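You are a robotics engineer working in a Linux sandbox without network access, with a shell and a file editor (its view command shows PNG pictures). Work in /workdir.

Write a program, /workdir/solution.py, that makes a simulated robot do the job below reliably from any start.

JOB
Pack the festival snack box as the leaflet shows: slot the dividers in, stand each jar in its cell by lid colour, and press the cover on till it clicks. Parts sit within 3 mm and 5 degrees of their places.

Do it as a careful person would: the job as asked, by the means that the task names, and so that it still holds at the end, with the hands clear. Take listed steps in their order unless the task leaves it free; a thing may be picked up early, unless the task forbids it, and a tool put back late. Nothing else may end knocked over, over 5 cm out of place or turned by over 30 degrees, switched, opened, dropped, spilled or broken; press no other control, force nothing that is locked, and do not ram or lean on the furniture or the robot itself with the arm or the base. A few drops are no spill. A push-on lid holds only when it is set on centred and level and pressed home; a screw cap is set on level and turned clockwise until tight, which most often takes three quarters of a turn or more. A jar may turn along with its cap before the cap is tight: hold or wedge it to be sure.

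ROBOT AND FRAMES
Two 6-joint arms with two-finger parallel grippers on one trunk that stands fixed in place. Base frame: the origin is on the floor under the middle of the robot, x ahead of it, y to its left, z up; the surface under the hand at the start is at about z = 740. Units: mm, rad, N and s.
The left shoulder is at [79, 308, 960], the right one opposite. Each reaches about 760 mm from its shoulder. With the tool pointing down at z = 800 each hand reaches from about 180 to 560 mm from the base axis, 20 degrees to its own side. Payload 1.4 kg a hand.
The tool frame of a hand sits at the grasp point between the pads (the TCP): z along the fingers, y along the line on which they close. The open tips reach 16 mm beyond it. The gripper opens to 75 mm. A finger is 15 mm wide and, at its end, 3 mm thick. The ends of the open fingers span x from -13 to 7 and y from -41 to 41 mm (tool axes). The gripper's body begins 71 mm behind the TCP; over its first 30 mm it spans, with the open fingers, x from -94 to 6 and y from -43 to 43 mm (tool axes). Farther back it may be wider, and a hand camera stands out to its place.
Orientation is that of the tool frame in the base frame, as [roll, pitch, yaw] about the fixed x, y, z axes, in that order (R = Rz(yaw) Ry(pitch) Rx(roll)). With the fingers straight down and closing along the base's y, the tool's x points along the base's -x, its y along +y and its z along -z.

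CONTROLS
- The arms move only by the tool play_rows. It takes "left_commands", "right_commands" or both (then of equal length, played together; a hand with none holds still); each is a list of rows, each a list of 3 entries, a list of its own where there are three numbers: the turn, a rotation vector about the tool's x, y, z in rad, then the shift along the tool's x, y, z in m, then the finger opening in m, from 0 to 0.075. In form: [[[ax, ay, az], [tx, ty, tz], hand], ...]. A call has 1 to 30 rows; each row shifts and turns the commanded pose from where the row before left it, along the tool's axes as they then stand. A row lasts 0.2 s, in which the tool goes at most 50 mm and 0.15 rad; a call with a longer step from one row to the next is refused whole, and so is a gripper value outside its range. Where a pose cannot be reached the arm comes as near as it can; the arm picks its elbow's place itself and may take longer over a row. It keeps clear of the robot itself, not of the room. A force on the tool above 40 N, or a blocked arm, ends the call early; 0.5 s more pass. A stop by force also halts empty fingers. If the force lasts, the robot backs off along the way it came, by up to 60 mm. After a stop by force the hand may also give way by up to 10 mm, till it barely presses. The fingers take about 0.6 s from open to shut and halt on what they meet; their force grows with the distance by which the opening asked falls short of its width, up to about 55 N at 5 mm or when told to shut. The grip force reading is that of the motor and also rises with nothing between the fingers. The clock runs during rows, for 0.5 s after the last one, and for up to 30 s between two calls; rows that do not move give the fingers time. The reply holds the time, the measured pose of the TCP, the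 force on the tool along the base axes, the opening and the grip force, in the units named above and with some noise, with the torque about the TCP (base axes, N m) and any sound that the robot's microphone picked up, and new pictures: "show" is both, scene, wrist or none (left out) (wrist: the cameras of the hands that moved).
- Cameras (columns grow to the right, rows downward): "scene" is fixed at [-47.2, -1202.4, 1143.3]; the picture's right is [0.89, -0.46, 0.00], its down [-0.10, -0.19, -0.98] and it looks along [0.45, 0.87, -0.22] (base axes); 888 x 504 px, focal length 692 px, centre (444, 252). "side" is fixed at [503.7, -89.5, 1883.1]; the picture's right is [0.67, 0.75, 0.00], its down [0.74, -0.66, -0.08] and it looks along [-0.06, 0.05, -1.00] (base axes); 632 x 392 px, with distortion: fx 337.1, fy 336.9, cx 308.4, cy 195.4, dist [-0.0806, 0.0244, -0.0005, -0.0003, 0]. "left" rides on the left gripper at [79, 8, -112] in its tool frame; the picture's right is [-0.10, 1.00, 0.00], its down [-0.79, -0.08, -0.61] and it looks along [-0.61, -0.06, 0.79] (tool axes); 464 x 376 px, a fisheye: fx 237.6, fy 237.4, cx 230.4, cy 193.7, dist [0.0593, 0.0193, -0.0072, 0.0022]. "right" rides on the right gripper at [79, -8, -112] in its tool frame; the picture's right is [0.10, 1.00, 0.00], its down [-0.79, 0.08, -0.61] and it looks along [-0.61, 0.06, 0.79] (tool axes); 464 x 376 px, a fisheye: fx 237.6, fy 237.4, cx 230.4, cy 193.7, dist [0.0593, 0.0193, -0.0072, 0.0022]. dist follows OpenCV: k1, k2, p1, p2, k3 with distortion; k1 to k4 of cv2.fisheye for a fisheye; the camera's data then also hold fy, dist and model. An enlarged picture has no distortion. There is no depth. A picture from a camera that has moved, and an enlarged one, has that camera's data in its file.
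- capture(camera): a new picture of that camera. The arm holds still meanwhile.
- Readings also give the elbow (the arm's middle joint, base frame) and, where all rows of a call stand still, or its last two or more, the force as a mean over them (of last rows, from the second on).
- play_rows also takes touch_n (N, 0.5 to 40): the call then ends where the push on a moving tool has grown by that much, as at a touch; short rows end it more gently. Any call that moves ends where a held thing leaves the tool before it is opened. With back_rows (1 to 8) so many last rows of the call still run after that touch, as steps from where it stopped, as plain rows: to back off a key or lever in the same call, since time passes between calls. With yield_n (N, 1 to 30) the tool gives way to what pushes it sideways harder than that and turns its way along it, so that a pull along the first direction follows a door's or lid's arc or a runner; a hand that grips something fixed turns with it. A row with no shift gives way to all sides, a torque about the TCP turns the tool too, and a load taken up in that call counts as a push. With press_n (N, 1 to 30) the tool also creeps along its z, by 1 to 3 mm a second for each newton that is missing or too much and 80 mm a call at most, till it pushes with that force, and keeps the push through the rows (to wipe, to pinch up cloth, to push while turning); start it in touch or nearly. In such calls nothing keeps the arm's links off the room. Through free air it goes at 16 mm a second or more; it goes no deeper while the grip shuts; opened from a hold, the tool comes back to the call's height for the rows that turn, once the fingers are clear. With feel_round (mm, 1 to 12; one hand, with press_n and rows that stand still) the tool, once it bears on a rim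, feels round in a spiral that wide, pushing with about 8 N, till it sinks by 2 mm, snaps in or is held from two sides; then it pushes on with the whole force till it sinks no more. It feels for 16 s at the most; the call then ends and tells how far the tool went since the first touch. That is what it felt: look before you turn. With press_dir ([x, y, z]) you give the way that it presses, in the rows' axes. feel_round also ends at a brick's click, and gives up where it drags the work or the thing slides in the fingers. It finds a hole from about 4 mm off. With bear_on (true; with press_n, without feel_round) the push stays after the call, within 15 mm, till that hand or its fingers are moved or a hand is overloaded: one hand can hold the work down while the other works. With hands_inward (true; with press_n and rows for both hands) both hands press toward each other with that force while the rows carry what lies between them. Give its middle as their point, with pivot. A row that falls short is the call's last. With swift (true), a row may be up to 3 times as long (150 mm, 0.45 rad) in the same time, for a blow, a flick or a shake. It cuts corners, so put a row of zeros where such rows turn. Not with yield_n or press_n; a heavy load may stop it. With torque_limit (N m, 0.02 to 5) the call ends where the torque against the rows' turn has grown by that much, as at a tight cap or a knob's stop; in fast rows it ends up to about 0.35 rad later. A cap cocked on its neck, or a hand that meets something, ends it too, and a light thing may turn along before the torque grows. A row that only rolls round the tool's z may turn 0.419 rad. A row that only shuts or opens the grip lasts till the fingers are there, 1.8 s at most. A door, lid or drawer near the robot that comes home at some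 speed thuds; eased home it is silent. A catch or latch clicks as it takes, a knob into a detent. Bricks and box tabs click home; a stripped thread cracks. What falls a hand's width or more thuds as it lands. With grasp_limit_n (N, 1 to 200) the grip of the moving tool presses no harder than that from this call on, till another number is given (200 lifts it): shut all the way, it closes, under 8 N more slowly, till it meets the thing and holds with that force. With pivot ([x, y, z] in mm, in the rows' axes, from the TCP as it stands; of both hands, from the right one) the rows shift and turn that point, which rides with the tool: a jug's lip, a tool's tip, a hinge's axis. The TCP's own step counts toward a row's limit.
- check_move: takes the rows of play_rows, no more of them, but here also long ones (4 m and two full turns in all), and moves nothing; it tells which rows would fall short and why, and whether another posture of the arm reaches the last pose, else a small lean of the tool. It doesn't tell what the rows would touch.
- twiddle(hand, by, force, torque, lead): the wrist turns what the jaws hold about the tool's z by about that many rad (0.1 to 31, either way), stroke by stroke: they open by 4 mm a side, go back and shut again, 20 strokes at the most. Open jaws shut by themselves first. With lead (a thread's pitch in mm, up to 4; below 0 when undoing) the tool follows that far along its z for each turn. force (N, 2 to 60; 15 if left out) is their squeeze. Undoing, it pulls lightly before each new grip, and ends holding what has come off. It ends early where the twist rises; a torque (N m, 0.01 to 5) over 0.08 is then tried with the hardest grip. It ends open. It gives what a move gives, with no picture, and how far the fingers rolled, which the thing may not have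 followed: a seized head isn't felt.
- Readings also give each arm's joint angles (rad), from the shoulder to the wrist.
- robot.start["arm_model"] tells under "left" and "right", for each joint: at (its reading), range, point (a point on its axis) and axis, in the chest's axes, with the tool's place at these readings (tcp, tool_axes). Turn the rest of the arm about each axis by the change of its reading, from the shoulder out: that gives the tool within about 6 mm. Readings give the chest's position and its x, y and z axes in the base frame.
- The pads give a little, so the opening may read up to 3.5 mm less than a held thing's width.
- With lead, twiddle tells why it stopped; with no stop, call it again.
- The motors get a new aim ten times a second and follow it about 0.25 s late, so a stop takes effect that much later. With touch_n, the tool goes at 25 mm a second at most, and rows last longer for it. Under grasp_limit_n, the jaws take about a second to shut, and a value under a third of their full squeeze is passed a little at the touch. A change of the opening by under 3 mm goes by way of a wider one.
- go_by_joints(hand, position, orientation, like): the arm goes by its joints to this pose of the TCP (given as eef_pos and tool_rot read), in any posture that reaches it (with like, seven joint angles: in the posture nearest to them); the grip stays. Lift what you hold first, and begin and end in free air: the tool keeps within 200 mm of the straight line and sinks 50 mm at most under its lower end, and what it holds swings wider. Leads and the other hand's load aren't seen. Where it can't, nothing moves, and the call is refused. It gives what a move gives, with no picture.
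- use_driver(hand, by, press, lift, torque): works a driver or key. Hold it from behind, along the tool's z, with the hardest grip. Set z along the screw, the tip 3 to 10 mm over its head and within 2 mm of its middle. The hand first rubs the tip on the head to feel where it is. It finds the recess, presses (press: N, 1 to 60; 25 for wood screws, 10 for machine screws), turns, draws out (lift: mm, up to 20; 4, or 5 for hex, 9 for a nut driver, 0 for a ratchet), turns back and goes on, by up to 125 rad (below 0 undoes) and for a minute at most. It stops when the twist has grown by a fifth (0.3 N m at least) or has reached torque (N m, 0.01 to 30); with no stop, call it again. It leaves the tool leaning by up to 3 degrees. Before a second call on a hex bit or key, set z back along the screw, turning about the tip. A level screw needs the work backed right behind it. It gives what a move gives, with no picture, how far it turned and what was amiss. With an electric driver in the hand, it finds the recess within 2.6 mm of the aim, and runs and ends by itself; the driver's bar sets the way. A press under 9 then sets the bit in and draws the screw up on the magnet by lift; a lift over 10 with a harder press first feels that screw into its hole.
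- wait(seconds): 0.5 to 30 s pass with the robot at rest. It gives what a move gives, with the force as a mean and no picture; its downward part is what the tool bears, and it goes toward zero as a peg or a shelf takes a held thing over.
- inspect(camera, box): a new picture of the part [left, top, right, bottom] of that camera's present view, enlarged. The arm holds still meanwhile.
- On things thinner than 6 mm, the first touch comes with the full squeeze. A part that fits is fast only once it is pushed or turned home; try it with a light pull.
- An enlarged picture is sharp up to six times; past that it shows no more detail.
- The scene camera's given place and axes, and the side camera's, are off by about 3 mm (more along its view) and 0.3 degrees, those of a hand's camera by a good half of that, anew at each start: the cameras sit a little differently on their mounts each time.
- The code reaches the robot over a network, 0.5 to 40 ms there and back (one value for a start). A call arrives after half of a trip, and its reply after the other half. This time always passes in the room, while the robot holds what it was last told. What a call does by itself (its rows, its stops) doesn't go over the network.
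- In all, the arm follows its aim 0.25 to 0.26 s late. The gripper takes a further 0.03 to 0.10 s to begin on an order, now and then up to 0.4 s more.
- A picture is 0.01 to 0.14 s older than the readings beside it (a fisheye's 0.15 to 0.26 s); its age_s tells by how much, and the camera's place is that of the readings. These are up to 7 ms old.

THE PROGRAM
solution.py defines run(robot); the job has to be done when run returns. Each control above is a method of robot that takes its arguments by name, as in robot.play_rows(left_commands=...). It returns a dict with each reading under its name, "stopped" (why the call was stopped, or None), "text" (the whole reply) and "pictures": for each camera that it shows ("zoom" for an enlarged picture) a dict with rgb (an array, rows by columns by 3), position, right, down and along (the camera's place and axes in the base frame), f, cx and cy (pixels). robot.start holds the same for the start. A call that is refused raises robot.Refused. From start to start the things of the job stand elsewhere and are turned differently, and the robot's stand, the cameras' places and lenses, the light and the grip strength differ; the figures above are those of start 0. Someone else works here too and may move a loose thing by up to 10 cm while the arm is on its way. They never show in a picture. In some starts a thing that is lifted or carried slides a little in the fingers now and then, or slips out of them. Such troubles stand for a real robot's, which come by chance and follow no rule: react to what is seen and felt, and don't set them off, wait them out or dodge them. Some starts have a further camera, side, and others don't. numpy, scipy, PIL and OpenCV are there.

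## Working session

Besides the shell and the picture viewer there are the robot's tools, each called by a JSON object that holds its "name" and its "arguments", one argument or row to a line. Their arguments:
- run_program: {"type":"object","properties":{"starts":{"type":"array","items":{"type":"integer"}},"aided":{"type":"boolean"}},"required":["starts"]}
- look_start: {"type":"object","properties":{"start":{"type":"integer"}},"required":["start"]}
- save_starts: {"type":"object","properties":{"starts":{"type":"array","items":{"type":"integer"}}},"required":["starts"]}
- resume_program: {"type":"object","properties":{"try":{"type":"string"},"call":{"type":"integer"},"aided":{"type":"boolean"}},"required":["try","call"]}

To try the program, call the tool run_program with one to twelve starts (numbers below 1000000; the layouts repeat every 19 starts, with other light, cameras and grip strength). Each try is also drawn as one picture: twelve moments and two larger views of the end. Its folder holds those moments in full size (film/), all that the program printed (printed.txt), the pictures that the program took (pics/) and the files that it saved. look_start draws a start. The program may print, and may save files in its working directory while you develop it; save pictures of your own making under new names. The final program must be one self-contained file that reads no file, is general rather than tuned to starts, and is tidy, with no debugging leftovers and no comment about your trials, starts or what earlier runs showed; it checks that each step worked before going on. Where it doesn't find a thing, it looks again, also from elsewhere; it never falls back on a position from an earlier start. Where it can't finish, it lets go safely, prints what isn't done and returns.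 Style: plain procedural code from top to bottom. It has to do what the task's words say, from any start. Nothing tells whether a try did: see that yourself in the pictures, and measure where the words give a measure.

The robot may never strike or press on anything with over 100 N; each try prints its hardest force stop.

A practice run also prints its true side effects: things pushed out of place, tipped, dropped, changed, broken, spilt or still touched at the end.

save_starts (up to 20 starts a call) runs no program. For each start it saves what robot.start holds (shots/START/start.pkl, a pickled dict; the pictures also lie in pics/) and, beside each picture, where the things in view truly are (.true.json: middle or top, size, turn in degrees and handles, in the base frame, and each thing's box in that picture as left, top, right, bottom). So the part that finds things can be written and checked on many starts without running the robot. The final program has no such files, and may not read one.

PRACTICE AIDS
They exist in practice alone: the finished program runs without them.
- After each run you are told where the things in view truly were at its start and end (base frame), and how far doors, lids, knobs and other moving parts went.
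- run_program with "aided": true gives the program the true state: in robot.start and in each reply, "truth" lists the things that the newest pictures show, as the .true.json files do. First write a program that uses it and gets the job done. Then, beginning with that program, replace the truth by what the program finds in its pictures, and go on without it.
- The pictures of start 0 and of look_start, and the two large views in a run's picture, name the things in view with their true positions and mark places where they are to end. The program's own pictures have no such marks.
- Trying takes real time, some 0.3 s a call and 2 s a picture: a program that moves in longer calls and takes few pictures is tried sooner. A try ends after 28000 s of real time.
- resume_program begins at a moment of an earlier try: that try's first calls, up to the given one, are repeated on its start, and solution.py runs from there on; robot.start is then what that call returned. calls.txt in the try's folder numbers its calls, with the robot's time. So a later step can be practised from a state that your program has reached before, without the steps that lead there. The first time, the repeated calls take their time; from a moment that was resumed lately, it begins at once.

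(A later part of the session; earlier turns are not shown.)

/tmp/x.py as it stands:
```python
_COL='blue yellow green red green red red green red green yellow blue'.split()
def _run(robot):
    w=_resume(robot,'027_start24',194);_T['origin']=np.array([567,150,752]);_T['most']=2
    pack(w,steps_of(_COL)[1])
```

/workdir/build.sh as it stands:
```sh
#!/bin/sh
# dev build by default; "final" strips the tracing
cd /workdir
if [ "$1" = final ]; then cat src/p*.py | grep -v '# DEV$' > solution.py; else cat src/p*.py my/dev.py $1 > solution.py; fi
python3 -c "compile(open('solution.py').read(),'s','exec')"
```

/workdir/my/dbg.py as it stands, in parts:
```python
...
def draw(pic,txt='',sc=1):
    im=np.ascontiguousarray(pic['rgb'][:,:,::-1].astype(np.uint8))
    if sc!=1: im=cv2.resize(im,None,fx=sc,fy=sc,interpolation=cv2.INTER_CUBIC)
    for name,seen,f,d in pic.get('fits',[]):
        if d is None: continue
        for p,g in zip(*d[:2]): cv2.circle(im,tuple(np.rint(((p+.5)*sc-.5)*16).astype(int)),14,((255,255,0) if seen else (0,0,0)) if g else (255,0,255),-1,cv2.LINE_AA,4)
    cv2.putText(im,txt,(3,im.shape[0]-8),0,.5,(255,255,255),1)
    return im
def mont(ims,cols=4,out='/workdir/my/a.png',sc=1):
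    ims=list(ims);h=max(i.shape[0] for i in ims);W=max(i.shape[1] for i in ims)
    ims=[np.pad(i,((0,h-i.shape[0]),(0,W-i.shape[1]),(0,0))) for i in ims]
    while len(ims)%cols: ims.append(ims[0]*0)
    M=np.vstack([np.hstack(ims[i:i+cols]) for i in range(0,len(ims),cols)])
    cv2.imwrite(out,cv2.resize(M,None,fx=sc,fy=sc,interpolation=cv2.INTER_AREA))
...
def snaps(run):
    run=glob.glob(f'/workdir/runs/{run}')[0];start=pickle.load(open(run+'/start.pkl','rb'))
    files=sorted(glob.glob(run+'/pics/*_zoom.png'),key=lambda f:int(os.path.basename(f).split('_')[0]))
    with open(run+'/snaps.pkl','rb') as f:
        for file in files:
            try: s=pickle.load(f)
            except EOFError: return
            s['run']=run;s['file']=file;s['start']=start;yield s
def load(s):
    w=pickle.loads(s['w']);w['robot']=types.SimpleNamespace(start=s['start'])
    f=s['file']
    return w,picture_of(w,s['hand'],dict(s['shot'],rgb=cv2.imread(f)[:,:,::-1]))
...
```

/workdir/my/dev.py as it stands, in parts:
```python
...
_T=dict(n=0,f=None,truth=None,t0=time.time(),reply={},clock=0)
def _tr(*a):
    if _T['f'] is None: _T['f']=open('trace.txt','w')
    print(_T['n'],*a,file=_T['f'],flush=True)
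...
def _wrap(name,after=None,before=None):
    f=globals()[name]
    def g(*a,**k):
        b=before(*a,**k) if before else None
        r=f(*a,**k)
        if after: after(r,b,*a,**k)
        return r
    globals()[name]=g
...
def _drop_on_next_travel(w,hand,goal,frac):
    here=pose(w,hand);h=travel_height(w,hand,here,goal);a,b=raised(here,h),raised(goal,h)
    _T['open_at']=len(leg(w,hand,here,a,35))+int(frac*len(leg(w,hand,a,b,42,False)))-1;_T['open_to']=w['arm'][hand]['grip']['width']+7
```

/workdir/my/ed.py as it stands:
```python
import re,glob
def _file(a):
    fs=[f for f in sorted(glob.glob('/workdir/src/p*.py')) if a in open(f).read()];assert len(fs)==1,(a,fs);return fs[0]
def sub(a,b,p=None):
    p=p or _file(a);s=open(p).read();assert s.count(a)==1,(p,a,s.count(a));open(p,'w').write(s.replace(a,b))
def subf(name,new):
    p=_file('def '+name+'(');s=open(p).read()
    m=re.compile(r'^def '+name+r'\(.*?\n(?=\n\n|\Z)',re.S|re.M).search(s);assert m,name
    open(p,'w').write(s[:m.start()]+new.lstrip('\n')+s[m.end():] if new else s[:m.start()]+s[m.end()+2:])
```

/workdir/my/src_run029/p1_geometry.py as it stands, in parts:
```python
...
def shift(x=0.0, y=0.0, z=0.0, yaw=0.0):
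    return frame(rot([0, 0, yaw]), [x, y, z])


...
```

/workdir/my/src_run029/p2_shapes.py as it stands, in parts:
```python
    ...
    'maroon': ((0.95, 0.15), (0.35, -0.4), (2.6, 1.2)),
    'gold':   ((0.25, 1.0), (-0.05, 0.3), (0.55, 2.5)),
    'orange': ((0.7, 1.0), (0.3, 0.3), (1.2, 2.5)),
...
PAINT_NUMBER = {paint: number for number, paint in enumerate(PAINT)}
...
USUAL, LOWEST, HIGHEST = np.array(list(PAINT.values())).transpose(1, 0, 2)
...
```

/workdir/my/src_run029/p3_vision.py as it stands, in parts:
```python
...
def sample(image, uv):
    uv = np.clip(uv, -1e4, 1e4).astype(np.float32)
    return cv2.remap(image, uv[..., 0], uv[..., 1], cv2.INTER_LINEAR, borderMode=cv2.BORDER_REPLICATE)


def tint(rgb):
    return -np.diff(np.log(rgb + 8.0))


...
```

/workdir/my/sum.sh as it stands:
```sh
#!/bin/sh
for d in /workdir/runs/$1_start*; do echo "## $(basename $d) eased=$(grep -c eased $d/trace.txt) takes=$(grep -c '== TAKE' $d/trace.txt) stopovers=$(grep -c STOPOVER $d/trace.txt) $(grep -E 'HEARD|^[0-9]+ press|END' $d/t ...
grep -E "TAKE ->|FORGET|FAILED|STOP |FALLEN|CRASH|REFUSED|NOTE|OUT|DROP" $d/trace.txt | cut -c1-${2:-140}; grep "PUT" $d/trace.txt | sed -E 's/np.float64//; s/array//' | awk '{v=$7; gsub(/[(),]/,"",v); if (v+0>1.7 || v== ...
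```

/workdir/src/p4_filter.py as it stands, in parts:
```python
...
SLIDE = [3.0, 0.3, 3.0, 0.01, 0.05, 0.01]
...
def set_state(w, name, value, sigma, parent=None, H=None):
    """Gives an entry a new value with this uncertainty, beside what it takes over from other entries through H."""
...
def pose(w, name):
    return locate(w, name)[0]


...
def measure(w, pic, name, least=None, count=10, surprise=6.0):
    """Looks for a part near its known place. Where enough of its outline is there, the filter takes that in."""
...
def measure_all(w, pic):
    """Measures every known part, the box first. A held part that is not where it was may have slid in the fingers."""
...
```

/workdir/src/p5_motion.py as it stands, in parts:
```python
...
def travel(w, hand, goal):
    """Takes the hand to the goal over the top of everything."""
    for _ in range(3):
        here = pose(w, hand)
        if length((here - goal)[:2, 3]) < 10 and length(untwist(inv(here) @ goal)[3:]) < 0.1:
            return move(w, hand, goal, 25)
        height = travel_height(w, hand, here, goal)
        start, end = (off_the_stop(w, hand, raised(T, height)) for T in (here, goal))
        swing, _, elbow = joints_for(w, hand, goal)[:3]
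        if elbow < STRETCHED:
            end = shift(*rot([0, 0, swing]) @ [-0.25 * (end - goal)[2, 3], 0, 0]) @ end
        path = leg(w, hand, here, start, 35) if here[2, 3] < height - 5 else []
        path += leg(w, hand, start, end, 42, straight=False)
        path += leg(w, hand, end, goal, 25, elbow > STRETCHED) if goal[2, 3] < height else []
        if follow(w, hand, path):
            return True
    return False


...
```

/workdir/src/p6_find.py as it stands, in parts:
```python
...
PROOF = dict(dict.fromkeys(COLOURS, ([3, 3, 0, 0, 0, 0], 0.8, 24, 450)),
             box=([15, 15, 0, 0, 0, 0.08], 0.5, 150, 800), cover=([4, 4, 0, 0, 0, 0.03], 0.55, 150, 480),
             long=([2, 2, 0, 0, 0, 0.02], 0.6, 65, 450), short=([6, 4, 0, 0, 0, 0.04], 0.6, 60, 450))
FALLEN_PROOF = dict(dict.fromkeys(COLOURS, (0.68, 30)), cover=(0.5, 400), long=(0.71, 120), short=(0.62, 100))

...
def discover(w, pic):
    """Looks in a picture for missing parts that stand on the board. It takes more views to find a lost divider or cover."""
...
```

View /workdir/my/a.png

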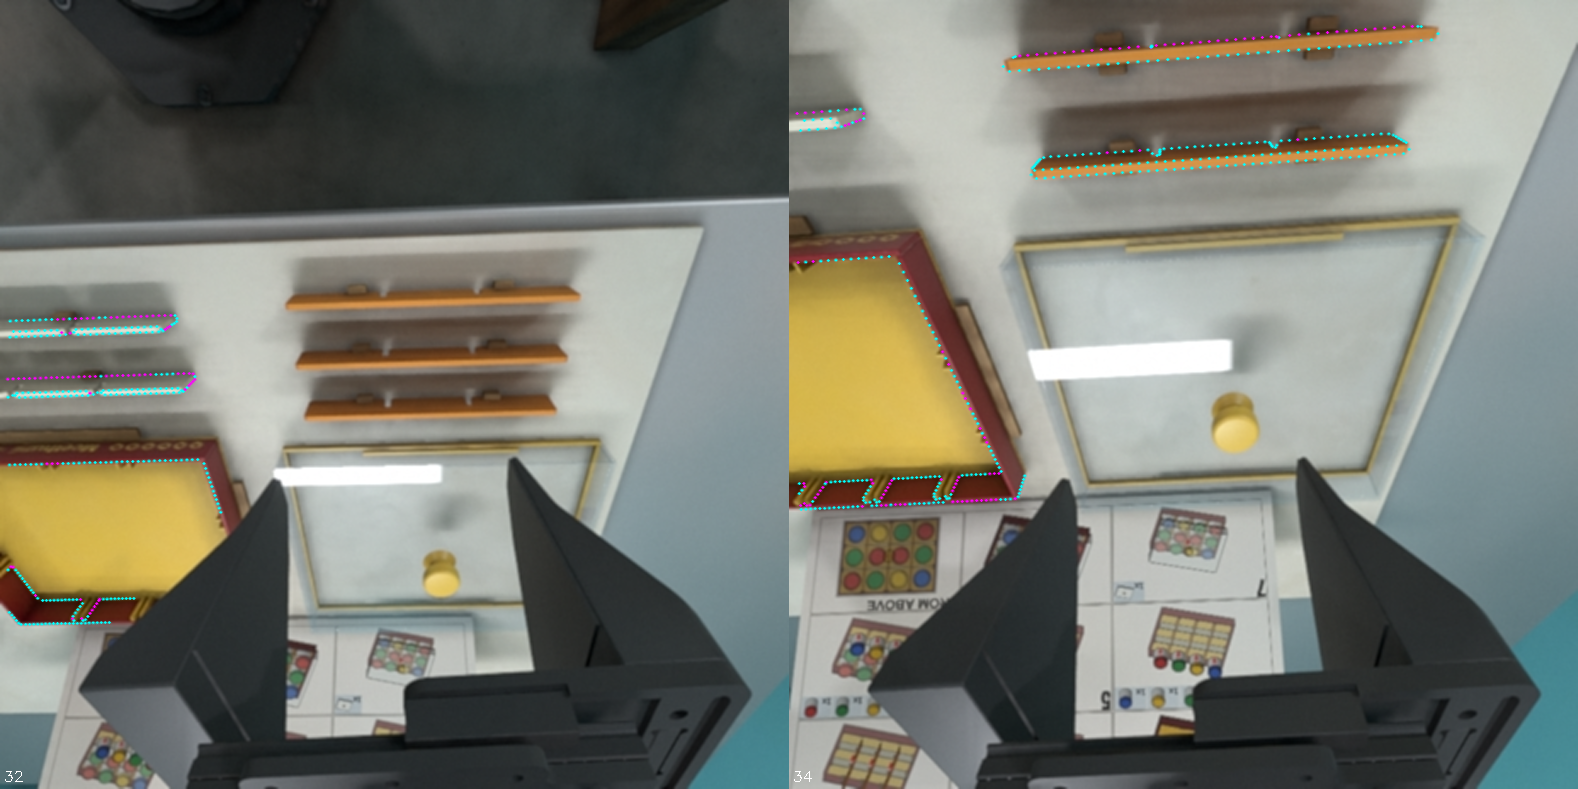

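```bash
cd /workdir && cat > /tmp/t.py <<'E'
exec(open('/workdir/my/dbg.py').read())
ims=[]
for s in snaps('030_start72'):
    if s['n'] in (32,34):
        w,pic=load(s);measure_all(w,pic);n='cover 17';set_state(w,n,pose(w,'box')@shift(13,290),[3,3,0,0,0,.01]);w['kind'][n]='cover';pic['fits']=[];measure(w,pic,n)
        f=pic['fits'][-1];print(f[2]['share'],f[2]['marks']);d=f[3];uv,good,X,res,inn,out,nor=d
        t=tint(sample(pic['rgb'],(uv-1.5*nor)[None]))[0];to=tint(sample(pic['rgb'],(uv+1.5*nor)[None]))[0]
        for lab,m in (('near',X[:,0]<-90),('far',X[:,0]>90),('left',X[:,1]>119),('right',X[:,1]<-119),('knob',X[:,2]>20),('bead',(X[:,2]>7)&(X[:,2]<20))):
            print(lab,m.sum(),good[m].mean().round(2),'in',np.median(t[m],0),'out',np.median(to[m],0),'res',np.median(res[m]).round(2))
        im=draw(pic,'',2.4);ims.append(im[500:900,330:950] if s['n']==32 else im[280:740,270:1000])
mont(ims,2)
E
python3 /tmp/t.py
```

```text
0.5459610027855153 359
near 94 0.88 in [0.1  0.29] out [-0.01  0.05] res -0.15
far 103 0.14 in [-0.01  0.19] out [-0.05  0.06] res -0.11
left 27 0.56 in [0.06 0.34] out [0.01 0.16] res -0.33
right 62 0.18 in [0.03 0.17] out [-0.03  0.04] res -0.56
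knob 52 1.0 in [0.11 0.49] out [-0.02  0.07] res -0.26
bead 58 0.48 in [0.04 0.28] out [-0.02  0.09] res -0.54
0.49551569506726456 446
near 95 0.36 in [0.11 0.37] out [0.01 0.09] res -2.04
far 98 0.35 in [0.08 0.34] out [-0.02  0.06] res -0.06
left 95 0.49 in [0.05 0.31] out [-0.02  0.1 ] res -0.14
right 89 0.42 in [0.04 0.21] out [-0.01  0.03] res -2.3
knob 47 1.0 in [0.11 0.5 ] out [-0.01  0.06] res -0.26
bead 59 0.49 in [0.07 0.33] out [-0.02  0.07] res -0.05
```

View /workdir/my/a.png

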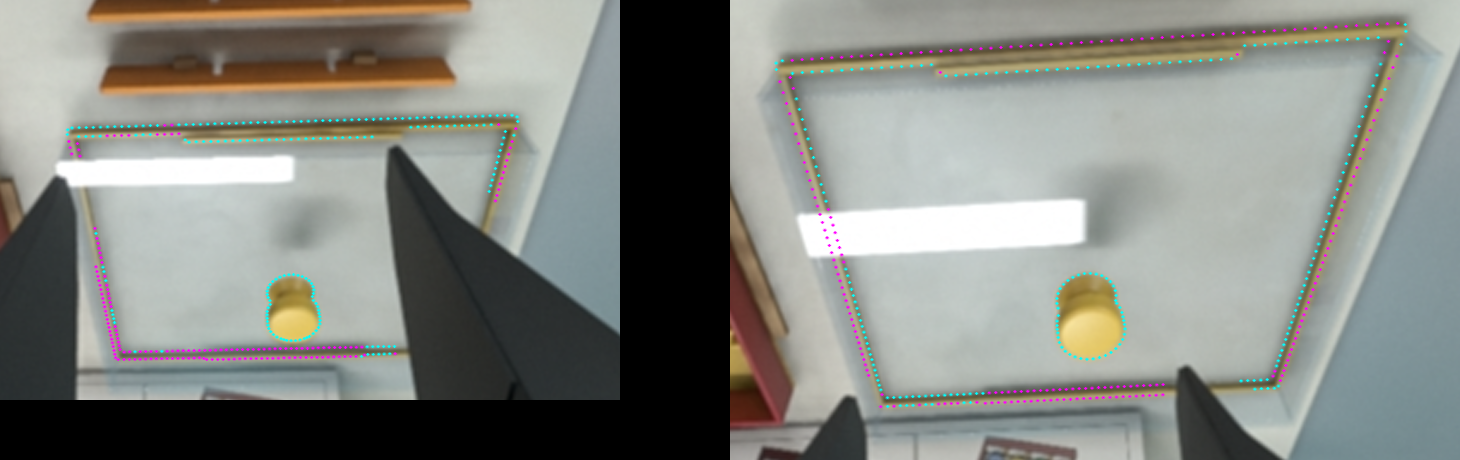

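```bash
cd /workdir && cat > /tmp/t.py <<'E'
exec(open('/workdir/my/dbg.py').read())
PROOF['cover']=(PROOF['cover'][0],2,150,480)
for k in list(PROOF):
    if k!='cover': del PROOF[k]
for d in sorted(glob.glob('runs/0'+sys.argv[1]+'_start*')):
    out=d[9:]
    for s in snaps(d[5:]):
        if s['n']>42: break
        if s['n']<28 or s['hand']!='left': continue
        for lo in (.3,.17):
            LOWEST[PAINT_NUMBER['gold'],1]=lo
            w,pic=load(s);w['kind'].pop('cover 17',None);measure_all(w,pic);b=pic['fits'][0][2]['share'];pic['eye']=pose(w,pic['camera'])@pic['turn'];pic['fits']=[];discover(w,pic)
            r=sorted([(f[2]['share'],f[2]['count']) for f in pic['fits']])[::-1][:2]
            if r and r[0][0]>.1: out+=(' | ' if lo==.3 else ' > ')+f'b{b:.2f} '+' '.join(f'{a:.2f}/{c}' for a,c in r)
    print(out,flush=True)
E
(python3 /tmp/t.py 29 > /tmp/r1.txt & python3 /tmp/t.py 30 > /tmp/r2.txt; wait); cat /tmp/r1.txt /tmp/r2.txt | sed 's/0\././g' | cut -c1-230
```

```text
start38 | b.79 .66/263 .17/79 > b.79 .64/254 .18/84
start39 | b.72 .36/31 | b.69 .62/193 .24/71 > b.68 .68/213 .24/69
start41 | b.83 .58/232 .17/78 > b.83 .65/258 .17/82
start42 | b.81 .68/232 .21/100 > b.80 .70/240 .21/100 | b.68 .48/203 > b.68 .48/203 | b.65 .97/112 > b.65 .97/111 | b.00 .49/171 .14/37 > b.00 .50/174 .14/37
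start49 | b.91 .68/237 .19/92 > b.91 .69/244 .18/90
start56 | b.86 .68/227 .21/60 > b.86 .69/228 .19/55
start59 | b.85 .56/220 .22/111 > b.85 .56/220 .22/110
start62 | b.78 .79/234 .20/57 > b.77 .79/234 .20/57
start63 | b.74 .73/88 .00/0 > b.74 .72/87 .00/0 | b.88 .71/267 .19/94 > b.88 .71/267 .19/93 | b.76 .10/36 > b.76 .12/40
start64 | b.74 .62/225 .25/68 > b.76 .66/237 .25/68 | b.84 .55/235 .10/34 > b.84 .57/245 .10/33 | b.65 .68/101 > b.65 .68/100 | b.00 .51/164 > b.00 .56/180
start65 | b.84 .73/259 .18/91 > b.82 .75/268 .19/96
start66 | b.91 .61/224 .18/89 > b.91 .66/240 .19/93
start67 | b.78 .54/70 > b.79 .58/76 | b.77 .63/222 .19/54 > b.78 .63/221 .14/65
start69 | b.88 .72/254 .19/62 > b.88 .74/261 .21/68
start70 | b.89 .64/227 .18/83 > b.89 .61/218 .19/90
start72 > b.77 .65/79 .00/0 | b.88 .54/196 .18/88 > b.88 .71/254 .18/88 | b.70 .49/217 .08/26 > b.70 .49/220 .08/28 > b.78 .83/104 | b.00 .43/168 > b.00 .59/230
start73 | b.76 .67/88 > b.76 .67/89 | b.73 .79/235 .20/61 > b.75 .79/234 .20/62 | b.79 .41/178 .10/29 > b.80 .48/209 .10/29 | b.65 .79/110 > b.65 .79/110
start74 | b.84 .70/248 .19/90 > b.84 .71/251 .19/91
```

```bash
cd /workdir && cat > /tmp/e.py <<'E'
exec(open('/workdir/my/ed.py').read())
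sub("'gold':   ((0.25, 1.0), (-0.05, 0.3)","'gold':   ((0.25, 1.0), (-0.05, 0.17)")
sub("0.03], 0.55, 150, 480)","0.03], 0.45, 150, 480)")
sub("cover=(0.5, 400)","cover=(0.47, 220)")
sub("[3:]) < 0.1:\n            return move","[3:]) < 0.2:\n            return move")
E
python3 /tmp/e.py; cat > my/x11.py <<'E'
# random injected drops near the top of the lift
_pack0,_travel0=pack,travel
_T['most']=14
def pack(w,step):
    i=_T['step']=_T.get('step',-1)+1
    if i>_LAST: raise SystemExit('dev stop')
    if 'plan' not in _T:
        r=np.random.default_rng(int(abs(w['robot'].start['left_eef_pos'][0]*10)+abs(w['robot'].start['right_eef_pos'][1]*1000)))
        _T['plan']={int(r.choice(g)):round(float(r.uniform(0,_FAR)),2) for g in _GROUPS};_tr('DROP PLAN',_T['plan'])
    _T['frac']=_T['plan'].get(i)
    return _pack0(w,step)
def travel(w,hand,goal):
    if w['arm'][hand]['holds'] and _T.get('frac') is not None: _drop_on_next_travel(w,hand,goal,_T.pop('frac'))
    return _travel0(w,hand,goal)
E
cat >> my/dev.py <<'E'
_wrap('slide',None,lambda w,plan:_tr('== SLIDE',plan['name'],plan['hand'],plan['way']))
E
sed -i 's/"TAKE ->|FORGET|FAILED|STOP |FALLEN|CRASH|REFUSED|NOTE|OUT|DROP"/"TAKE ->|FAILED|STOP [^d]|FALLEN|CRASH|REFUSED|NOTE|DROP PLAN|SLIDE|DROPPING"/; s/if (v+0>1.7 || v=="inf" || $3=="cover")/if ($3=="cover")/' my/sum.sh
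echo '_GROUPS=[(0,1),(2,3,4),range(5,11),range(11,17),(17,)];_FAR=.3;_LAST=99' > /tmp/x.py; cat my/x11.py >> /tmp/x.py; ./build.sh /tmp/x.py
```

```text
(no output)
```

{"name": "run_program", "arguments": {
  "starts": [76,77,79,80,81,82,83,86,87,91,92,94],
  "aided": true
}}

```text
start 76: the program ran to its end; ended at 678 s after 244 calls; force stops 0; side effects: none; picture: runs/031_start76/film.png
truly, at the start (base frame, mm): long divider middle [392.0, 0.0, 766.0], turned -90.0 degrees; long divider middle [430.0, 0.0, 766.0], turned -90.0 degrees; short divider middle [382.0, 280.0, 766.0], turned -90.0 degrees; short divider middle [417.0, 280.0, 766.0], turned -90.0 degrees; short divider middle [452.0, 280.0, 766.0], turned -90.0 degrees; boondi jar middle [512.0, -325.0, 778.0], turned -90.0 degrees; laddu jar middle [680.0, -200.0, 778.0], turned 146.0 degrees; murukku jar middle [422.0, -250.0, 778.0], turned -90.0 degrees; chegodi jar middle [602.0, -325.0, 778.0], turned -90.0 degrees; murukku jar middle [512.0, -175.0, 778.0], turned -90.0 degrees; chegodi jar middle [447.0, -407.0, 778.0], turned 117.0 degrees; chegodi jar middle [670.0, -281.0, 778.0], turned -43.0 degrees; murukku jar middle [539.0, -391.0, 778.0], turned 131.0 degrees; chegodi jar middle [422.0, -175.0, 778.0], turned -90.0 degrees; murukku jar middle [697.0, -365.0, 778.0], turned 57.0 degrees; laddu jar middle [422.0, -325.0, 778.0], turned -90.0 degrees
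truly, at the end (base frame, mm): long divider middle [538.0, 0.0, 770.0], turned -90.0 degrees; long divider middle [596.0, 0.0, 770.0], turned -90.0 degrees; short divider middle [566.0, 0.0, 770.0], turned 180.0 degrees; short divider middle [439.0, 278.0, 759.0], turned -90.0 degrees; short divider middle [566.0, -58.0, 770.0], turned -180.0 degrees; boondi jar middle [512.0, -325.0, 778.0], turned -90.0 degrees; laddu jar middle [680.0, -200.0, 778.0], turned 146.0 degrees; murukku jar middle [422.0, -250.0, 778.0], turned -90.0 degrees; chegodi jar middle [602.0, -325.0, 778.0], turned -90.0 degrees; murukku jar middle [512.0, -175.0, 778.0], turned -90.0 degrees; chegodi jar middle [447.0, -407.0, 778.0], turned 117.0 degrees; chegodi jar middle [670.0, -281.0, 778.0], turned -43.0 degrees; murukku jar middle [539.0, -391.0, 778.0], turned 131.0 degrees; chegodi jar middle [422.0, -175.0, 778.0], turned -90.0 degrees; murukku jar middle [697.0, -365.0, 778.0], turned 57.0 degrees; laddu jar middle [422.0, -325.0, 778.0], turned -90.0 degrees
Not done: left short divider; blue jar in cell 1; yellow jar in cell 2; green jar in cell 3; red jar in cell 4; green jar in cell 5; red jar in cell 6; red jar in cell 7; green jar in cell 8; red jar in cell 9; green jar in cell 10; yellow jar in cell 11; blue jar in cell 12; cover.

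start 77: the program ran to its end; ended at 1361 s after 524 calls; force stops 0; side effects: gift jar11 on the floor; picture: runs/031_start77/film.png
truly, at the start (base frame, mm): long divider middle [392.0, 150.0, 766.0], turned -90.0 degrees; long divider middle [430.0, 150.0, 766.0], turned -90.0 degrees; short divider middle [382.0, 430.0, 766.0], turned -90.0 degrees; short divider middle [417.0, 430.0, 766.0], turned -90.0 degrees; short divider middle [452.0, 430.0, 766.0], turned -90.0 degrees; boondi jar middle [512.0, -175.0, 778.0], turned -90.0 degrees; laddu jar middle [602.0, -25.0, 778.0], turned -90.0 degrees; murukku jar middle [422.0, -100.0, 778.0], turned -90.0 degrees; chegodi jar middle [667.0, -116.0, 778.0], turned -1.0 degrees; murukku jar middle [483.0, -8.0, 778.0], turned -13.0 degrees; chegodi jar middle [410.0, -267.0, 778.0], turned 103.0 degrees; chegodi jar middle [664.0, -42.0, 778.0], turned 86.0 degrees; murukku jar middle [512.0, -250.0, 778.0], turned -90.0 degrees; chegodi jar middle [422.0, -25.0, 778.0], turned -90.0 degrees; murukku jar middle [612.0, -201.0, 778.0], turned 34.0 degrees; laddu jar middle [441.0, -174.0, 778.0], turned 163.0 degrees
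truly, at the end (base frame, mm): long divider middle [596.0, 150.0, 770.0], turned -90.0 degrees; long divider middle [538.0, 150.0, 770.0], turned -90.0 degrees; short divider middle [566.0, 208.0, 770.0], turned 0.0 degrees; short divider middle [566.0, 150.0, 770.0], turned 180.0 degrees; short divider middle [567.0, 92.0, 770.0], turned 180.0 degrees; boondi jar middle [512.0, -175.0, 778.0], turned -90.0 degrees; laddu jar middle [602.0, -25.0, 778.0], turned -90.0 degrees; murukku jar middle [626.0, 121.0, 782.0], turned -90.0 degrees; chegodi jar middle [567.0, 120.0, 782.0], turned 44.0 degrees; murukku jar middle [567.0, 236.0, 782.0], turned 62.0 degrees; chegodi jar middle [408.0, -610.0, 22.0], turned -33.0 degrees; chegodi jar middle [567.0, 180.0, 782.0], turned 100.0 degrees; murukku jar middle [512.0, -250.0, 778.0], turned -90.0 degrees; chegodi jar middle [624.0, 63.0, 782.0], turned -135.0 degrees; murukku jar middle [566.0, 63.0, 782.0], turned 79.0 degrees; laddu jar middle [625.0, 179.0, 782.0], turned 163.0 degrees
Not done: red jar in cell 9; green jar in cell 10; yellow jar in cell 11; blue jar in cell 12; cover.

start 79: the program ran to its end; ended at 1324 s after 533 calls; force stops 0; side effects: none; picture: runs/031_start79/film.png
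truly, at the start (base frame, mm): long divider middle [292.0, 0.0, 766.0], turned -90.0 degrees; long divider middle [330.0, 0.0, 766.0], turned -90.0 degrees; short divider middle [282.0, 280.0, 766.0], turned -90.0 degrees; short divider middle [317.0, 280.0, 766.0], turned -90.0 degrees; short divider middle [352.0, 280.0, 766.0], turned -90.0 degrees; boondi jar middle [412.0, -325.0, 778.0], turned -90.0 degrees; laddu jar middle [546.0, -171.0, 778.0], turned 176.0 degrees; murukku jar middle [347.0, -242.0, 778.0], turned 1.0 degrees; chegodi jar middle [482.0, -313.0, 778.0], turned -42.0 degrees; murukku jar middle [445.0, -192.0, 778.0], turned 92.0 degrees; chegodi jar middle [264.0, -390.0, 778.0], turned 137.0 degrees; chegodi jar middle [583.0, -267.0, 778.0], turned -72.0 degrees; murukku jar middle [423.0, -428.0, 778.0], turned -118.0 degrees; chegodi jar middle [322.0, -175.0, 778.0], turned -90.0 degrees; murukku jar middle [545.0, -430.0, 778.0], turned -134.0 degrees; laddu jar middle [294.0, -315.0, 778.0], turned 2.0 degrees
truly, at the end (base frame, mm): long divider middle [496.0, 0.0, 770.0], turned -90.0 degrees; long divider middle [438.0, 0.0, 770.0], turned -90.0 degrees; short divider middle [468.0, 58.0, 770.0], turned 180.0 degrees; short divider middle [467.0, 0.0, 770.0], turned 0.0 degrees; short divider middle [467.0, -58.0, 770.0], turned 0.0 degrees; boondi jar middle [526.0, 87.0, 782.0], turned -91.0 degrees; laddu jar middle [526.0, 28.0, 782.0], turned -170.0 degrees; murukku jar middle [467.0, -87.0, 782.0], turned 29.0 degrees; chegodi jar middle [467.0, 30.0, 782.0], turned 2.0 degrees; murukku jar middle [525.0, -30.0, 782.0], turned 121.0 degrees; chegodi jar middle [525.0, -86.0, 782.0], turned 76.0 degrees; chegodi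 jar middle [409.0, 88.0, 782.0], turned -28.0 degrees; murukku jar middle [409.0, 29.0, 782.0], turned -134.0 degrees; chegodi jar middle [467.0, -28.0, 782.0], turned -77.0 degrees; murukku jar middle [467.0, 88.0, 782.0], turned -75.0 degrees; laddu jar middle [410.0, -28.0, 782.0], turned 46.0 degrees
The box is packed and its cover has clicked.

start 80: the program ran to its end; ended at 1183 s after 473 calls; force stops 0; side effects: none; picture: runs/031_start80/film.png
truly, at the start (base frame, mm): long divider middle [292.0, 50.0, 766.0], turned -90.0 degrees; long divider middle [330.0, 50.0, 766.0], turned -90.0 degrees; short divider middle [282.0, 330.0, 766.0], turned -90.0 degrees; short divider middle [317.0, 330.0, 766.0], turned -90.0 degrees; short divider middle [352.0, 330.0, 766.0], turned -90.0 degrees; boondi jar middle [412.0, -275.0, 778.0], turned -90.0 degrees; laddu jar middle [475.0, -123.0, 778.0], turned -90.0 degrees; murukku jar middle [322.0, -200.0, 778.0], turned -90.0 degrees; chegodi jar middle [483.0, -286.0, 778.0], turned -179.0 degrees; murukku jar middle [412.0, -125.0, 778.0], turned -90.0 degrees; chegodi jar middle [271.0, -365.0, 778.0], turned -75.0 degrees; chegodi jar middle [575.0, -260.0, 778.0], turned -105.0 degrees; murukku jar middle [364.0, -363.0, 778.0], turned -77.0 degrees; chegodi jar middle [322.0, -125.0, 778.0], turned -90.0 degrees; murukku jar middle [554.0, -386.0, 778.0], turned -70.0 degrees; laddu jar middle [322.0, -275.0, 778.0], turned -90.0 degrees
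truly, at the end (base frame, mm): long divider middle [496.0, 50.0, 770.0], turned -90.0 degrees; long divider middle [438.0, 50.0, 770.0], turned -90.0 degrees; short divider middle [467.0, -8.0, 770.0], turned -180.0 degrees; short divider middle [467.0, 50.0, 770.0], turned 180.0 degrees; short divider middle [467.0, 108.0, 770.0], turned 180.0 degrees; boondi jar middle [409.0, -36.0, 782.0], turned -44.0 degrees; laddu jar middle [525.0, 78.0, 782.0], turned -89.0 degrees; murukku jar middle [468.0, 137.0, 782.0], turned -89.0 degrees; chegodi jar middle [468.0, 80.0, 782.0], turned -133.0 degrees; murukku jar middle [525.0, 21.0, 782.0], turned -89.0 degrees; chegodi jar middle [466.0, 21.0, 782.0], turned -13.0 degrees; chegodi jar middle [409.0, 138.0, 782.0], turned -59.0 degrees; murukku jar middle [408.0, 79.0, 782.0], turned -116.0 degrees; chegodi jar middle [525.0, -38.0, 782.0], turned -74.0 degrees; murukku jar middle [467.0, -37.0, 782.0], turned -99.0 degrees; laddu jar middle [409.0, 21.0, 782.0], turned -119.0 degrees
The box is packed and its cover has clicked.

start 81: the program ran to its end; ended at 1655 s after 652 calls; force stops 1, the hardest at 40 N; side effects: none; picture: runs/031_start81/film.png
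truly, at the start (base frame, mm): long divider middle [392.0, 150.0, 766.0], turned -90.0 degrees; long divider middle [430.0, 150.0, 766.0], turned -90.0 degrees; short divider middle [382.0, 430.0, 766.0], turned -90.0 degrees; short divider middle [417.0, 430.0, 766.0], turned -90.0 degrees; short divider middle [452.0, 430.0, 766.0], turned -90.0 degrees; boondi jar middle [512.0, -175.0, 778.0], turned -90.0 degrees; laddu jar middle [688.0, -50.0, 778.0], turned -77.0 degrees; murukku jar middle [422.0, -100.0, 778.0], turned -90.0 degrees; chegodi jar middle [602.0, -175.0, 778.0], turned -90.0 degrees; murukku jar middle [531.0, -31.0, 778.0], turned 10.0 degrees; chegodi jar middle [409.0, -267.0, 778.0], turned -163.0 degrees; chegodi jar middle [693.0, -138.0, 778.0], turned -102.0 degrees; murukku jar middle [512.0, -250.0, 778.0], turned -90.0 degrees; chegodi jar middle [422.0, -25.0, 778.0], turned -90.0 degrees; murukku jar middle [624.0, -269.0, 778.0], turned -167.0 degrees; laddu jar middle [445.0, -163.0, 778.0], turned 176.0 degrees
truly, at the end (base frame, mm): long divider middle [538.0, 150.0, 770.0], turned -90.0 degrees; long divider middle [597.0, 150.0, 770.0], turned -90.0 degrees; short divider middle [567.0, 208.0, 770.0], turned 180.0 degrees; short divider middle [567.0, 150.0, 770.0], turned -180.0 degrees; short divider middle [567.0, 92.0, 770.0], turned 180.0 degrees; boondi jar middle [510.0, 63.0, 782.0], turned -58.0 degrees; laddu jar middle [509.0, 121.0, 782.0], turned -89.0 degrees; murukku jar middle [627.0, 121.0, 782.0], turned -87.0 degrees; chegodi jar middle [510.0, 236.0, 782.0], turned 2.0 degrees; murukku jar middle [567.0, 237.0, 782.0], turned -18.0 degrees; chegodi jar middle [569.0, 179.0, 782.0], turned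 -71.0 degrees; chegodi jar middle [569.0, 120.0, 782.0], turned -84.0 degrees; murukku jar middle [510.0, 180.0, 782.0], turned -103.0 degrees; chegodi jar middle [626.0, 62.0, 782.0], turned -118.0 degrees; murukku jar middle [568.0, 63.0, 782.0], turned 179.0 degrees; laddu jar middle [626.0, 179.0, 782.0], turned 178.0 degrees
The box is packed and its cover has clicked.

start 82: the program ran to its end; ended at 1114 s after 429 calls; force stops 0; side effects: none; picture: runs/031_start82/film.png
truly, at the start (base frame, mm): long divider middle [392.0, 50.0, 766.0], turned -90.0 degrees; long divider middle [430.0, 50.0, 766.0], turned -90.0 degrees; short divider middle [382.0, 330.0, 766.0], turned -90.0 degrees; short divider middle [417.0, 330.0, 766.0], turned -90.0 degrees; short divider middle [452.0, 330.0, 766.0], turned -90.0 degrees; boondi jar middle [484.0, -298.0, 778.0], turned 4.0 degrees; laddu jar middle [667.0, -167.0, 778.0], turned 30.0 degrees; murukku jar middle [422.0, -200.0, 778.0], turned -90.0 degrees; chegodi jar middle [568.0, -265.0, 778.0], turned -108.0 degrees; murukku jar middle [483.0, -140.0, 778.0], turned 93.0 degrees; chegodi jar middle [384.0, -382.0, 778.0], turned -51.0 degrees; chegodi jar middle [602.0, -200.0, 778.0], turned -90.0 degrees; murukku jar middle [458.0, -383.0, 778.0], turned -95.0 degrees; chegodi jar middle [422.0, -125.0, 778.0], turned -90.0 degrees; murukku jar middle [642.0, -337.0, 778.0], turned 167.0 degrees; laddu jar middle [422.0, -275.0, 778.0], turned -90.0 degrees
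truly, at the end (base frame, mm): long divider middle [597.0, 50.0, 770.0], turned -90.0 degrees; long divider middle [539.0, 50.0, 770.0], turned -90.0 degrees; short divider middle [568.0, 108.0, 770.0], turned 180.0 degrees; short divider middle [568.0, 50.0, 770.0], turned 180.0 degrees; short divider middle [568.0, -9.0, 770.0], turned 180.0 degrees; boondi jar middle [510.0, -37.0, 782.0], turned 35.0 degrees; laddu jar middle [511.0, 21.0, 782.0], turned 45.0 degrees; murukku jar middle [511.0, 79.0, 782.0], turned -29.0 degrees; chegodi jar middle [568.0, 21.0, 782.0], turned -78.0 degrees; murukku jar middle [569.0, 137.0, 782.0], turned 79.0 degrees; chegodi jar middle [511.0, 138.0, 782.0], turned 55.0 degrees; chegodi jar middle [627.0, -36.0, 782.0], turned -104.0 degrees; murukku jar middle [568.0, -38.0, 782.0], turned 12.0 degrees; chegodi jar middle [568.0, 80.0, 782.0], turned -89.0 degrees; murukku jar middle [625.0, 20.0, 782.0], turned 168.0 degrees; laddu jar middle [627.0, 79.0, 782.0], turned 1.0 degrees
The box is packed and its cover has clicked.

start 83: the program ran to its end; ended at 1328 s after 514 calls; force stops 0; side effects: none; picture: runs/031_start83/film.png
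truly, at the start (base frame, mm): long divider middle [342.0, 200.0, 766.0], turned -90.0 degrees; long divider middle [380.0, 200.0, 766.0], turned -90.0 degrees; short divider middle [332.0, 480.0, 766.0], turned -90.0 degrees; short divider middle [367.0, 480.0, 766.0], turned -90.0 degrees; short divider middle [402.0, 480.0, 766.0], turned -90.0 degrees; boondi jar middle [462.0, -125.0, 778.0], turned -90.0 degrees; laddu jar middle [552.0, 25.0, 778.0], turned -90.0 degrees; murukku jar middle [372.0, -50.0, 778.0], turned -90.0 degrees; chegodi jar middle [636.0, -132.0, 778.0], turned -28.0 degrees; murukku jar middle [466.0, 42.0, 778.0], turned 10.0 degrees; chegodi jar middle [356.0, -225.0, 778.0], turned 26.0 degrees; chegodi jar middle [578.0, -43.0, 778.0], turned 152.0 degrees; murukku jar middle [444.0, -223.0, 778.0], turned -124.0 degrees; chegodi jar middle [367.0, 12.0, 778.0], turned -9.0 degrees; murukku jar middle [561.0, -152.0, 778.0], turned -100.0 degrees; laddu jar middle [381.0, -136.0, 778.0], turned 88.0 degrees
truly, at the end (base frame, mm): long divider middle [546.0, 200.0, 770.0], turned 90.0 degrees; long divider middle [488.0, 200.0, 770.0], turned -90.0 degrees; short divider middle [518.0, 142.0, 770.0], turned 180.0 degrees; short divider middle [517.0, 200.0, 770.0], turned 180.0 degrees; short divider middle [517.0, 258.0, 770.0], turned 180.0 degrees; boondi jar middle [459.0, 113.0, 782.0], turned -75.0 degrees; laddu jar middle [459.0, 171.0, 782.0], turned -30.0 degrees; murukku jar middle [576.0, 170.0, 782.0], turned -91.0 degrees; chegodi jar middle [460.0, 288.0, 782.0], turned 17.0 degrees; murukku jar middle [459.0, 229.0, 782.0], turned 62.0 degrees; chegodi jar middle [517.0, 230.0, 782.0], turned 130.0 degrees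; chegodi jar middle [518.0, 171.0, 782.0], turned -148.0 degrees; murukku jar middle [516.0, 287.0, 782.0], turned -4.0 degrees; chegodi jar middle [576.0, 111.0, 782.0], turned -9.0 degrees; murukku jar middle [517.0, 113.0, 782.0], turned -101.0 degrees; laddu jar middle [575.0, 229.0, 782.0], turned 88.0 degrees
The box is packed and its cover has clicked.

start 86: the program ran to its end; ended at 1427 s after 536 calls; force stops 0; side effects: none; picture: runs/031_start86/film.png
truly, at the start (base frame, mm): long divider middle [292.0, 150.0, 766.0], turned -90.0 degrees; long divider middle [330.0, 150.0, 766.0], turned -90.0 degrees; short divider middle [282.0, 430.0, 766.0], turned -90.0 degrees; short divider middle [317.0, 430.0, 766.0], turned -90.0 degrees; short divider middle [352.0, 430.0, 766.0], turned -90.0 degrees; boondi jar middle [412.0, -175.0, 778.0], turned -90.0 degrees; laddu jar middle [590.0, -41.0, 778.0], turned 54.0 degrees; murukku jar middle [322.0, -100.0, 778.0], turned -90.0 degrees; chegodi jar middle [587.0, -154.0, 778.0], turned -117.0 degrees; murukku jar middle [412.0, -25.0, 778.0], turned -90.0 degrees; chegodi jar middle [334.0, -287.0, 778.0], turned -34.0 degrees; chegodi jar middle [497.0, -59.0, 778.0], turned 174.0 degrees; murukku jar middle [412.0, -250.0, 778.0], turned -90.0 degrees; chegodi jar middle [348.0, -14.0, 778.0], turned -171.0 degrees; murukku jar middle [490.0, -226.0, 778.0], turned -17.0 degrees; laddu jar middle [347.0, -183.0, 778.0], turned -167.0 degrees
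truly, at the end (base frame, mm): long divider middle [496.0, 151.0, 770.0], turned -90.0 degrees; long divider middle [438.0, 150.0, 770.0], turned -90.0 degrees; short divider middle [467.0, 92.0, 770.0], turned -180.0 degrees; short divider middle [467.0, 209.0, 770.0], turned 0.0 degrees; short divider middle [467.0, 151.0, 770.0], turned 180.0 degrees; boondi jar middle [409.0, 63.0, 782.0], turned -58.0 degrees; laddu jar middle [526.0, 180.0, 782.0], turned 113.0 degrees; murukku jar middle [466.0, 238.0, 782.0], turned 14.0 degrees; chegodi jar middle [467.0, 122.0, 782.0], turned -88.0 degrees; murukku jar middle [526.0, 121.0, 782.0], turned -91.0 degrees; chegodi jar middle [409.0, 239.0, 782.0], turned 71.0 degrees; chegodi jar middle [468.0, 180.0, 782.0], turned 174.0 degrees; murukku jar middle [409.0, 181.0, 782.0], turned 0.0 degrees; chegodi jar middle [526.0, 63.0, 782.0], turned -172.0 degrees; murukku jar middle [467.0, 62.0, 782.0], turned 42.0 degrees; laddu jar middle [408.0, 121.0, 782.0], turned 170.0 degrees
The box is packed and its cover has clicked.

start 87: the program ran to its end; ended at 1674 s after 632 calls; force stops 0; side effects: none; picture: runs/031_start87/film.png
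truly, at the start (base frame, mm): long divider middle [342.0, 50.0, 766.0], turned -90.0 degrees; long divider middle [380.0, 50.0, 766.0], turned -90.0 degrees; short divider middle [332.0, 330.0, 766.0], turned -90.0 degrees; short divider middle [367.0, 330.0, 766.0], turned -90.0 degrees; short divider middle [402.0, 330.0, 766.0], turned -90.0 degrees; boondi jar middle [462.0, -275.0, 778.0], turned -90.0 degrees; laddu jar middle [540.0, -115.0, 778.0], turned 117.0 degrees; murukku jar middle [372.0, -200.0, 778.0], turned -90.0 degrees; chegodi jar middle [623.0, -253.0, 778.0], turned 36.0 degrees; murukku jar middle [462.0, -125.0, 778.0], turned -90.0 degrees; chegodi jar middle [372.0, -350.0, 778.0], turned -90.0 degrees; chegodi jar middle [650.0, -162.0, 778.0], turned 39.0 degrees; murukku jar middle [452.0, -366.0, 778.0], turned 57.0 degrees; chegodi jar middle [372.0, -125.0, 778.0], turned -90.0 degrees; murukku jar middle [618.0, -376.0, 778.0], turned 13.0 degrees; laddu jar middle [380.0, -266.0, 778.0], turned -2.0 degrees
truly, at the end (base frame, mm): long divider middle [489.0, 50.0, 770.0], turned -90.0 degrees; long divider middle [547.0, 50.0, 770.0], turned -90.0 degrees; short divider middle [518.0, 51.0, 770.0], turned 180.0 degrees; short divider middle [518.0, -7.0, 770.0], turned 180.0 degrees; short divider middle [518.0, 108.0, 770.0], turned -180.0 degrees; boondi jar middle [460.0, -37.0, 782.0], turned 32.0 degrees; laddu jar middle [576.0, 79.0, 782.0], turned 179.0 degrees; murukku jar middle [518.0, 138.0, 782.0], turned -73.0 degrees; chegodi jar middle [576.0, -37.0, 782.0], turned 83.0 degrees; murukku jar middle [577.0, 21.0, 782.0], turned -88.0 degrees; chegodi jar middle [518.0, 21.0, 782.0], turned -13.0 degrees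; chegodi jar middle [459.0, 139.0, 782.0], turned 72.0 degrees; murukku jar middle [518.0, -37.0, 782.0], turned 123.0 degrees; chegodi jar middle [518.0, 80.0, 782.0], turned -88.0 degrees; murukku jar middle [460.0, 80.0, 782.0], turned 46.0 degrees; laddu jar middle [459.0, 21.0, 782.0], turned 33.0 degrees
The box is packed and its cover has clicked.

start 91: the program ran to its end; ended at 900 s after 349 calls; force stops 0; side effects: none; picture: runs/031_start91/film.png
truly, at the start (base frame, mm): long divider middle [392.0, 50.0, 766.0], turned -90.0 degrees; long divider middle [430.0, 50.0, 766.0], turned -90.0 degrees; short divider middle [382.0, 330.0, 766.0], turned -90.0 degrees; short divider middle [417.0, 330.0, 766.0], turned -90.0 degrees; short divider middle [452.0, 330.0, 766.0], turned -90.0 degrees; boondi jar middle [539.0, -284.0, 778.0], turned 111.0 degrees; laddu jar middle [602.0, -125.0, 778.0], turned -90.0 degrees; murukku jar middle [422.0, -200.0, 778.0], turned -90.0 degrees; chegodi jar middle [672.0, -256.0, 778.0], turned 149.0 degrees; murukku jar middle [512.0, -125.0, 778.0], turned -90.0 degrees; chegodi jar middle [390.0, -341.0, 778.0], turned -122.0 degrees; chegodi jar middle [685.0, -157.0, 778.0], turned -4.0 degrees; murukku jar middle [512.0, -350.0, 778.0], turned -90.0 degrees; chegodi jar middle [422.0, -125.0, 778.0], turned -90.0 degrees; murukku jar middle [643.0, -352.0, 778.0], turned 27.0 degrees; laddu jar middle [405.0, -270.0, 778.0], turned 103.0 degrees
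truly, at the end (base frame, mm): long divider middle [596.0, 50.0, 770.0], turned -90.0 degrees; long divider middle [538.0, 50.0, 770.0], turned -90.0 degrees; short divider middle [567.0, 108.0, 770.0], turned 180.0 degrees; short divider middle [567.0, 50.0, 770.0], turned 180.0 degrees; short divider middle [567.0, -8.0, 770.0], turned 0.0 degrees; boondi jar middle [539.0, -284.0, 778.0], turned 111.0 degrees; laddu jar middle [604.0, -127.0, 778.0], turned -92.0 degrees; murukku jar middle [568.0, 136.0, 782.0], turned -75.0 degrees; chegodi jar middle [625.0, -37.0, 782.0], turned -166.0 degrees; murukku jar middle [562.0, -107.0, 774.0], turned -46.0 degrees; chegodi jar middle [567.0, 21.0, 782.0], turned -138.0 degrees; chegodi jar middle [509.0, 136.0, 782.0], turned 27.0 degrees; murukku jar middle [566.0, -39.0, 782.0], turned -44.0 degrees; chegodi jar middle [568.0, 79.0, 782.0], turned -90.0 degrees; murukku jar middle [625.0, 20.0, 782.0], turned 27.0 degrees; laddu jar middle [624.0, 80.0, 782.0], turned -169.0 degrees
Not done: green jar in cell 10; yellow jar in cell 11; blue jar in cell 12; cover.

start 92: the program ran to its end; ended at 302 s after 86 calls; force stops 0; side effects: none; picture: runs/031_start92/film.png
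truly, at the start (base frame, mm): long divider middle [392.0, 100.0, 766.0], turned -90.0 degrees; long divider middle [430.0, 100.0, 766.0], turned -90.0 degrees; short divider middle [382.0, 380.0, 766.0], turned -90.0 degrees; short divider middle [417.0, 380.0, 766.0], turned -90.0 degrees; short divider middle [452.0, 380.0, 766.0], turned -90.0 degrees; boondi jar middle [512.0, -225.0, 778.0], turned -90.0 degrees; laddu jar middle [657.0, -65.0, 778.0], turned 85.0 degrees; murukku jar middle [422.0, -150.0, 778.0], turned -90.0 degrees; chegodi jar middle [682.0, -209.0, 778.0], turned 55.0 degrees; murukku jar middle [512.0, -75.0, 778.0], turned -90.0 degrees; chegodi jar middle [392.0, -330.0, 778.0], turned 166.0 degrees; chegodi jar middle [602.0, -150.0, 778.0], turned -90.0 degrees; murukku jar middle [505.0, -288.0, 778.0], turned -105.0 degrees; chegodi jar middle [422.0, -75.0, 778.0], turned -90.0 degrees; murukku jar middle [640.0, -297.0, 778.0], turned 74.0 degrees; laddu jar middle [437.0, -247.0, 778.0], turned -13.0 degrees
truly, at the end (base frame, mm): long divider middle [446.0, 96.0, 759.0], turned -90.0 degrees; long divider middle [596.0, 100.0, 770.0], turned -90.0 degrees; short divider middle [382.0, 380.0, 766.0], turned -90.0 degrees; short divider middle [417.0, 380.0, 766.0], turned -90.0 degrees; short divider middle [452.0, 380.0, 766.0], turned -90.0 degrees; boondi jar middle [512.0, -225.0, 778.0], turned -90.0 degrees; laddu jar middle [657.0, -65.0, 778.0], turned 85.0 degrees; murukku jar middle [422.0, -150.0, 778.0], turned -90.0 degrees; chegodi jar middle [682.0, -209.0, 778.0], turned 55.0 degrees; murukku jar middle [512.0, -75.0, 778.0], turned -90.0 degrees; chegodi jar middle [392.0, -330.0, 778.0], turned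 166.0 degrees; chegodi jar middle [602.0, -150.0, 778.0], turned -90.0 degrees; murukku jar middle [505.0, -288.0, 778.0], turned -105.0 degrees; chegodi jar middle [422.0, -75.0, 778.0], turned -90.0 degrees; murukku jar middle [640.0, -297.0, 778.0], turned 74.0 degrees; laddu jar middle [437.0, -247.0, 778.0], turned -13.0 degrees
Not done: near long divider; right short divider; middle short divider; left short divider; blue jar in cell 1; yellow jar in cell 2; green jar in cell 3; red jar in cell 4; green jar in cell 5; red jar in cell 6; red jar in cell 7; green jar in cell 8; red jar in cell 9; green jar in cell 10; yellow jar in cell 11; blue jar in cell 12; cover.

start 94: the program ran to its end; ended at 1307 s after 533 calls; force stops 0; side effects: none; picture: runs/031_start94/film.png
truly, at the start (base frame, mm): long divider middle [342.0, 150.0, 766.0], turned -90.0 degrees; long divider middle [380.0, 150.0, 766.0], turned -90.0 degrees; short divider middle [332.0, 430.0, 766.0], turned -90.0 degrees; short divider middle [367.0, 430.0, 766.0], turned -90.0 degrees; short divider middle [402.0, 430.0, 766.0], turned -90.0 degrees; boondi jar middle [454.0, -168.0, 778.0], turned -14.0 degrees; laddu jar middle [546.0, -66.0, 778.0], turned -172.0 degrees; murukku jar middle [372.0, -100.0, 778.0], turned -90.0 degrees; chegodi jar middle [582.0, -177.0, 778.0], turned 166.0 degrees; murukku jar middle [462.0, -25.0, 778.0], turned -90.0 degrees; chegodi jar middle [385.0, -239.0, 778.0], turned -6.0 degrees; chegodi jar middle [636.0, -89.0, 778.0], turned -139.0 degrees; murukku jar middle [462.0, -250.0, 778.0], turned -90.0 degrees; chegodi jar middle [372.0, -25.0, 778.0], turned -90.0 degrees; murukku jar middle [528.0, -286.0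, 778.0], turned -31.0 degrees; laddu jar middle [371.0, -164.0, 778.0], turned 10.0 degrees
truly, at the end (base frame, mm): long divider middle [546.0, 150.0, 770.0], turned -90.0 degrees; long divider middle [488.0, 150.0, 770.0], turned -90.0 degrees; short divider middle [517.0, 92.0, 770.0], turned -180.0 degrees; short divider middle [517.0, 150.0, 770.0], turned 180.0 degrees; short divider middle [517.0, 208.0, 770.0], turned 180.0 degrees; boondi jar middle [460.0, 64.0, 782.0], turned 166.0 degrees; laddu jar middle [460.0, 121.0, 782.0], turned -174.0 degrees; murukku jar middle [517.0, 238.0, 782.0], turned 13.0 degrees; chegodi jar middle [460.0, 237.0, 782.0], turned 180.0 degrees; murukku jar middle [576.0, 122.0, 782.0], turned -92.0 degrees; chegodi jar middle [518.0, 180.0, 782.0], turned -8.0 degrees; chegodi jar middle [518.0, 120.0, 782.0], turned -110.0 degrees; murukku jar middle [459.0, 180.0, 782.0], turned -1.0 degrees; chegodi jar middle [576.0, 63.0, 782.0], turned -92.0 degrees; murukku jar middle [518.0, 62.0, 782.0], turned 28.0 degrees; laddu jar middle [576.0, 178.0, 782.0], turned 55.0 degrees
The box is packed and its cover has clicked.
```

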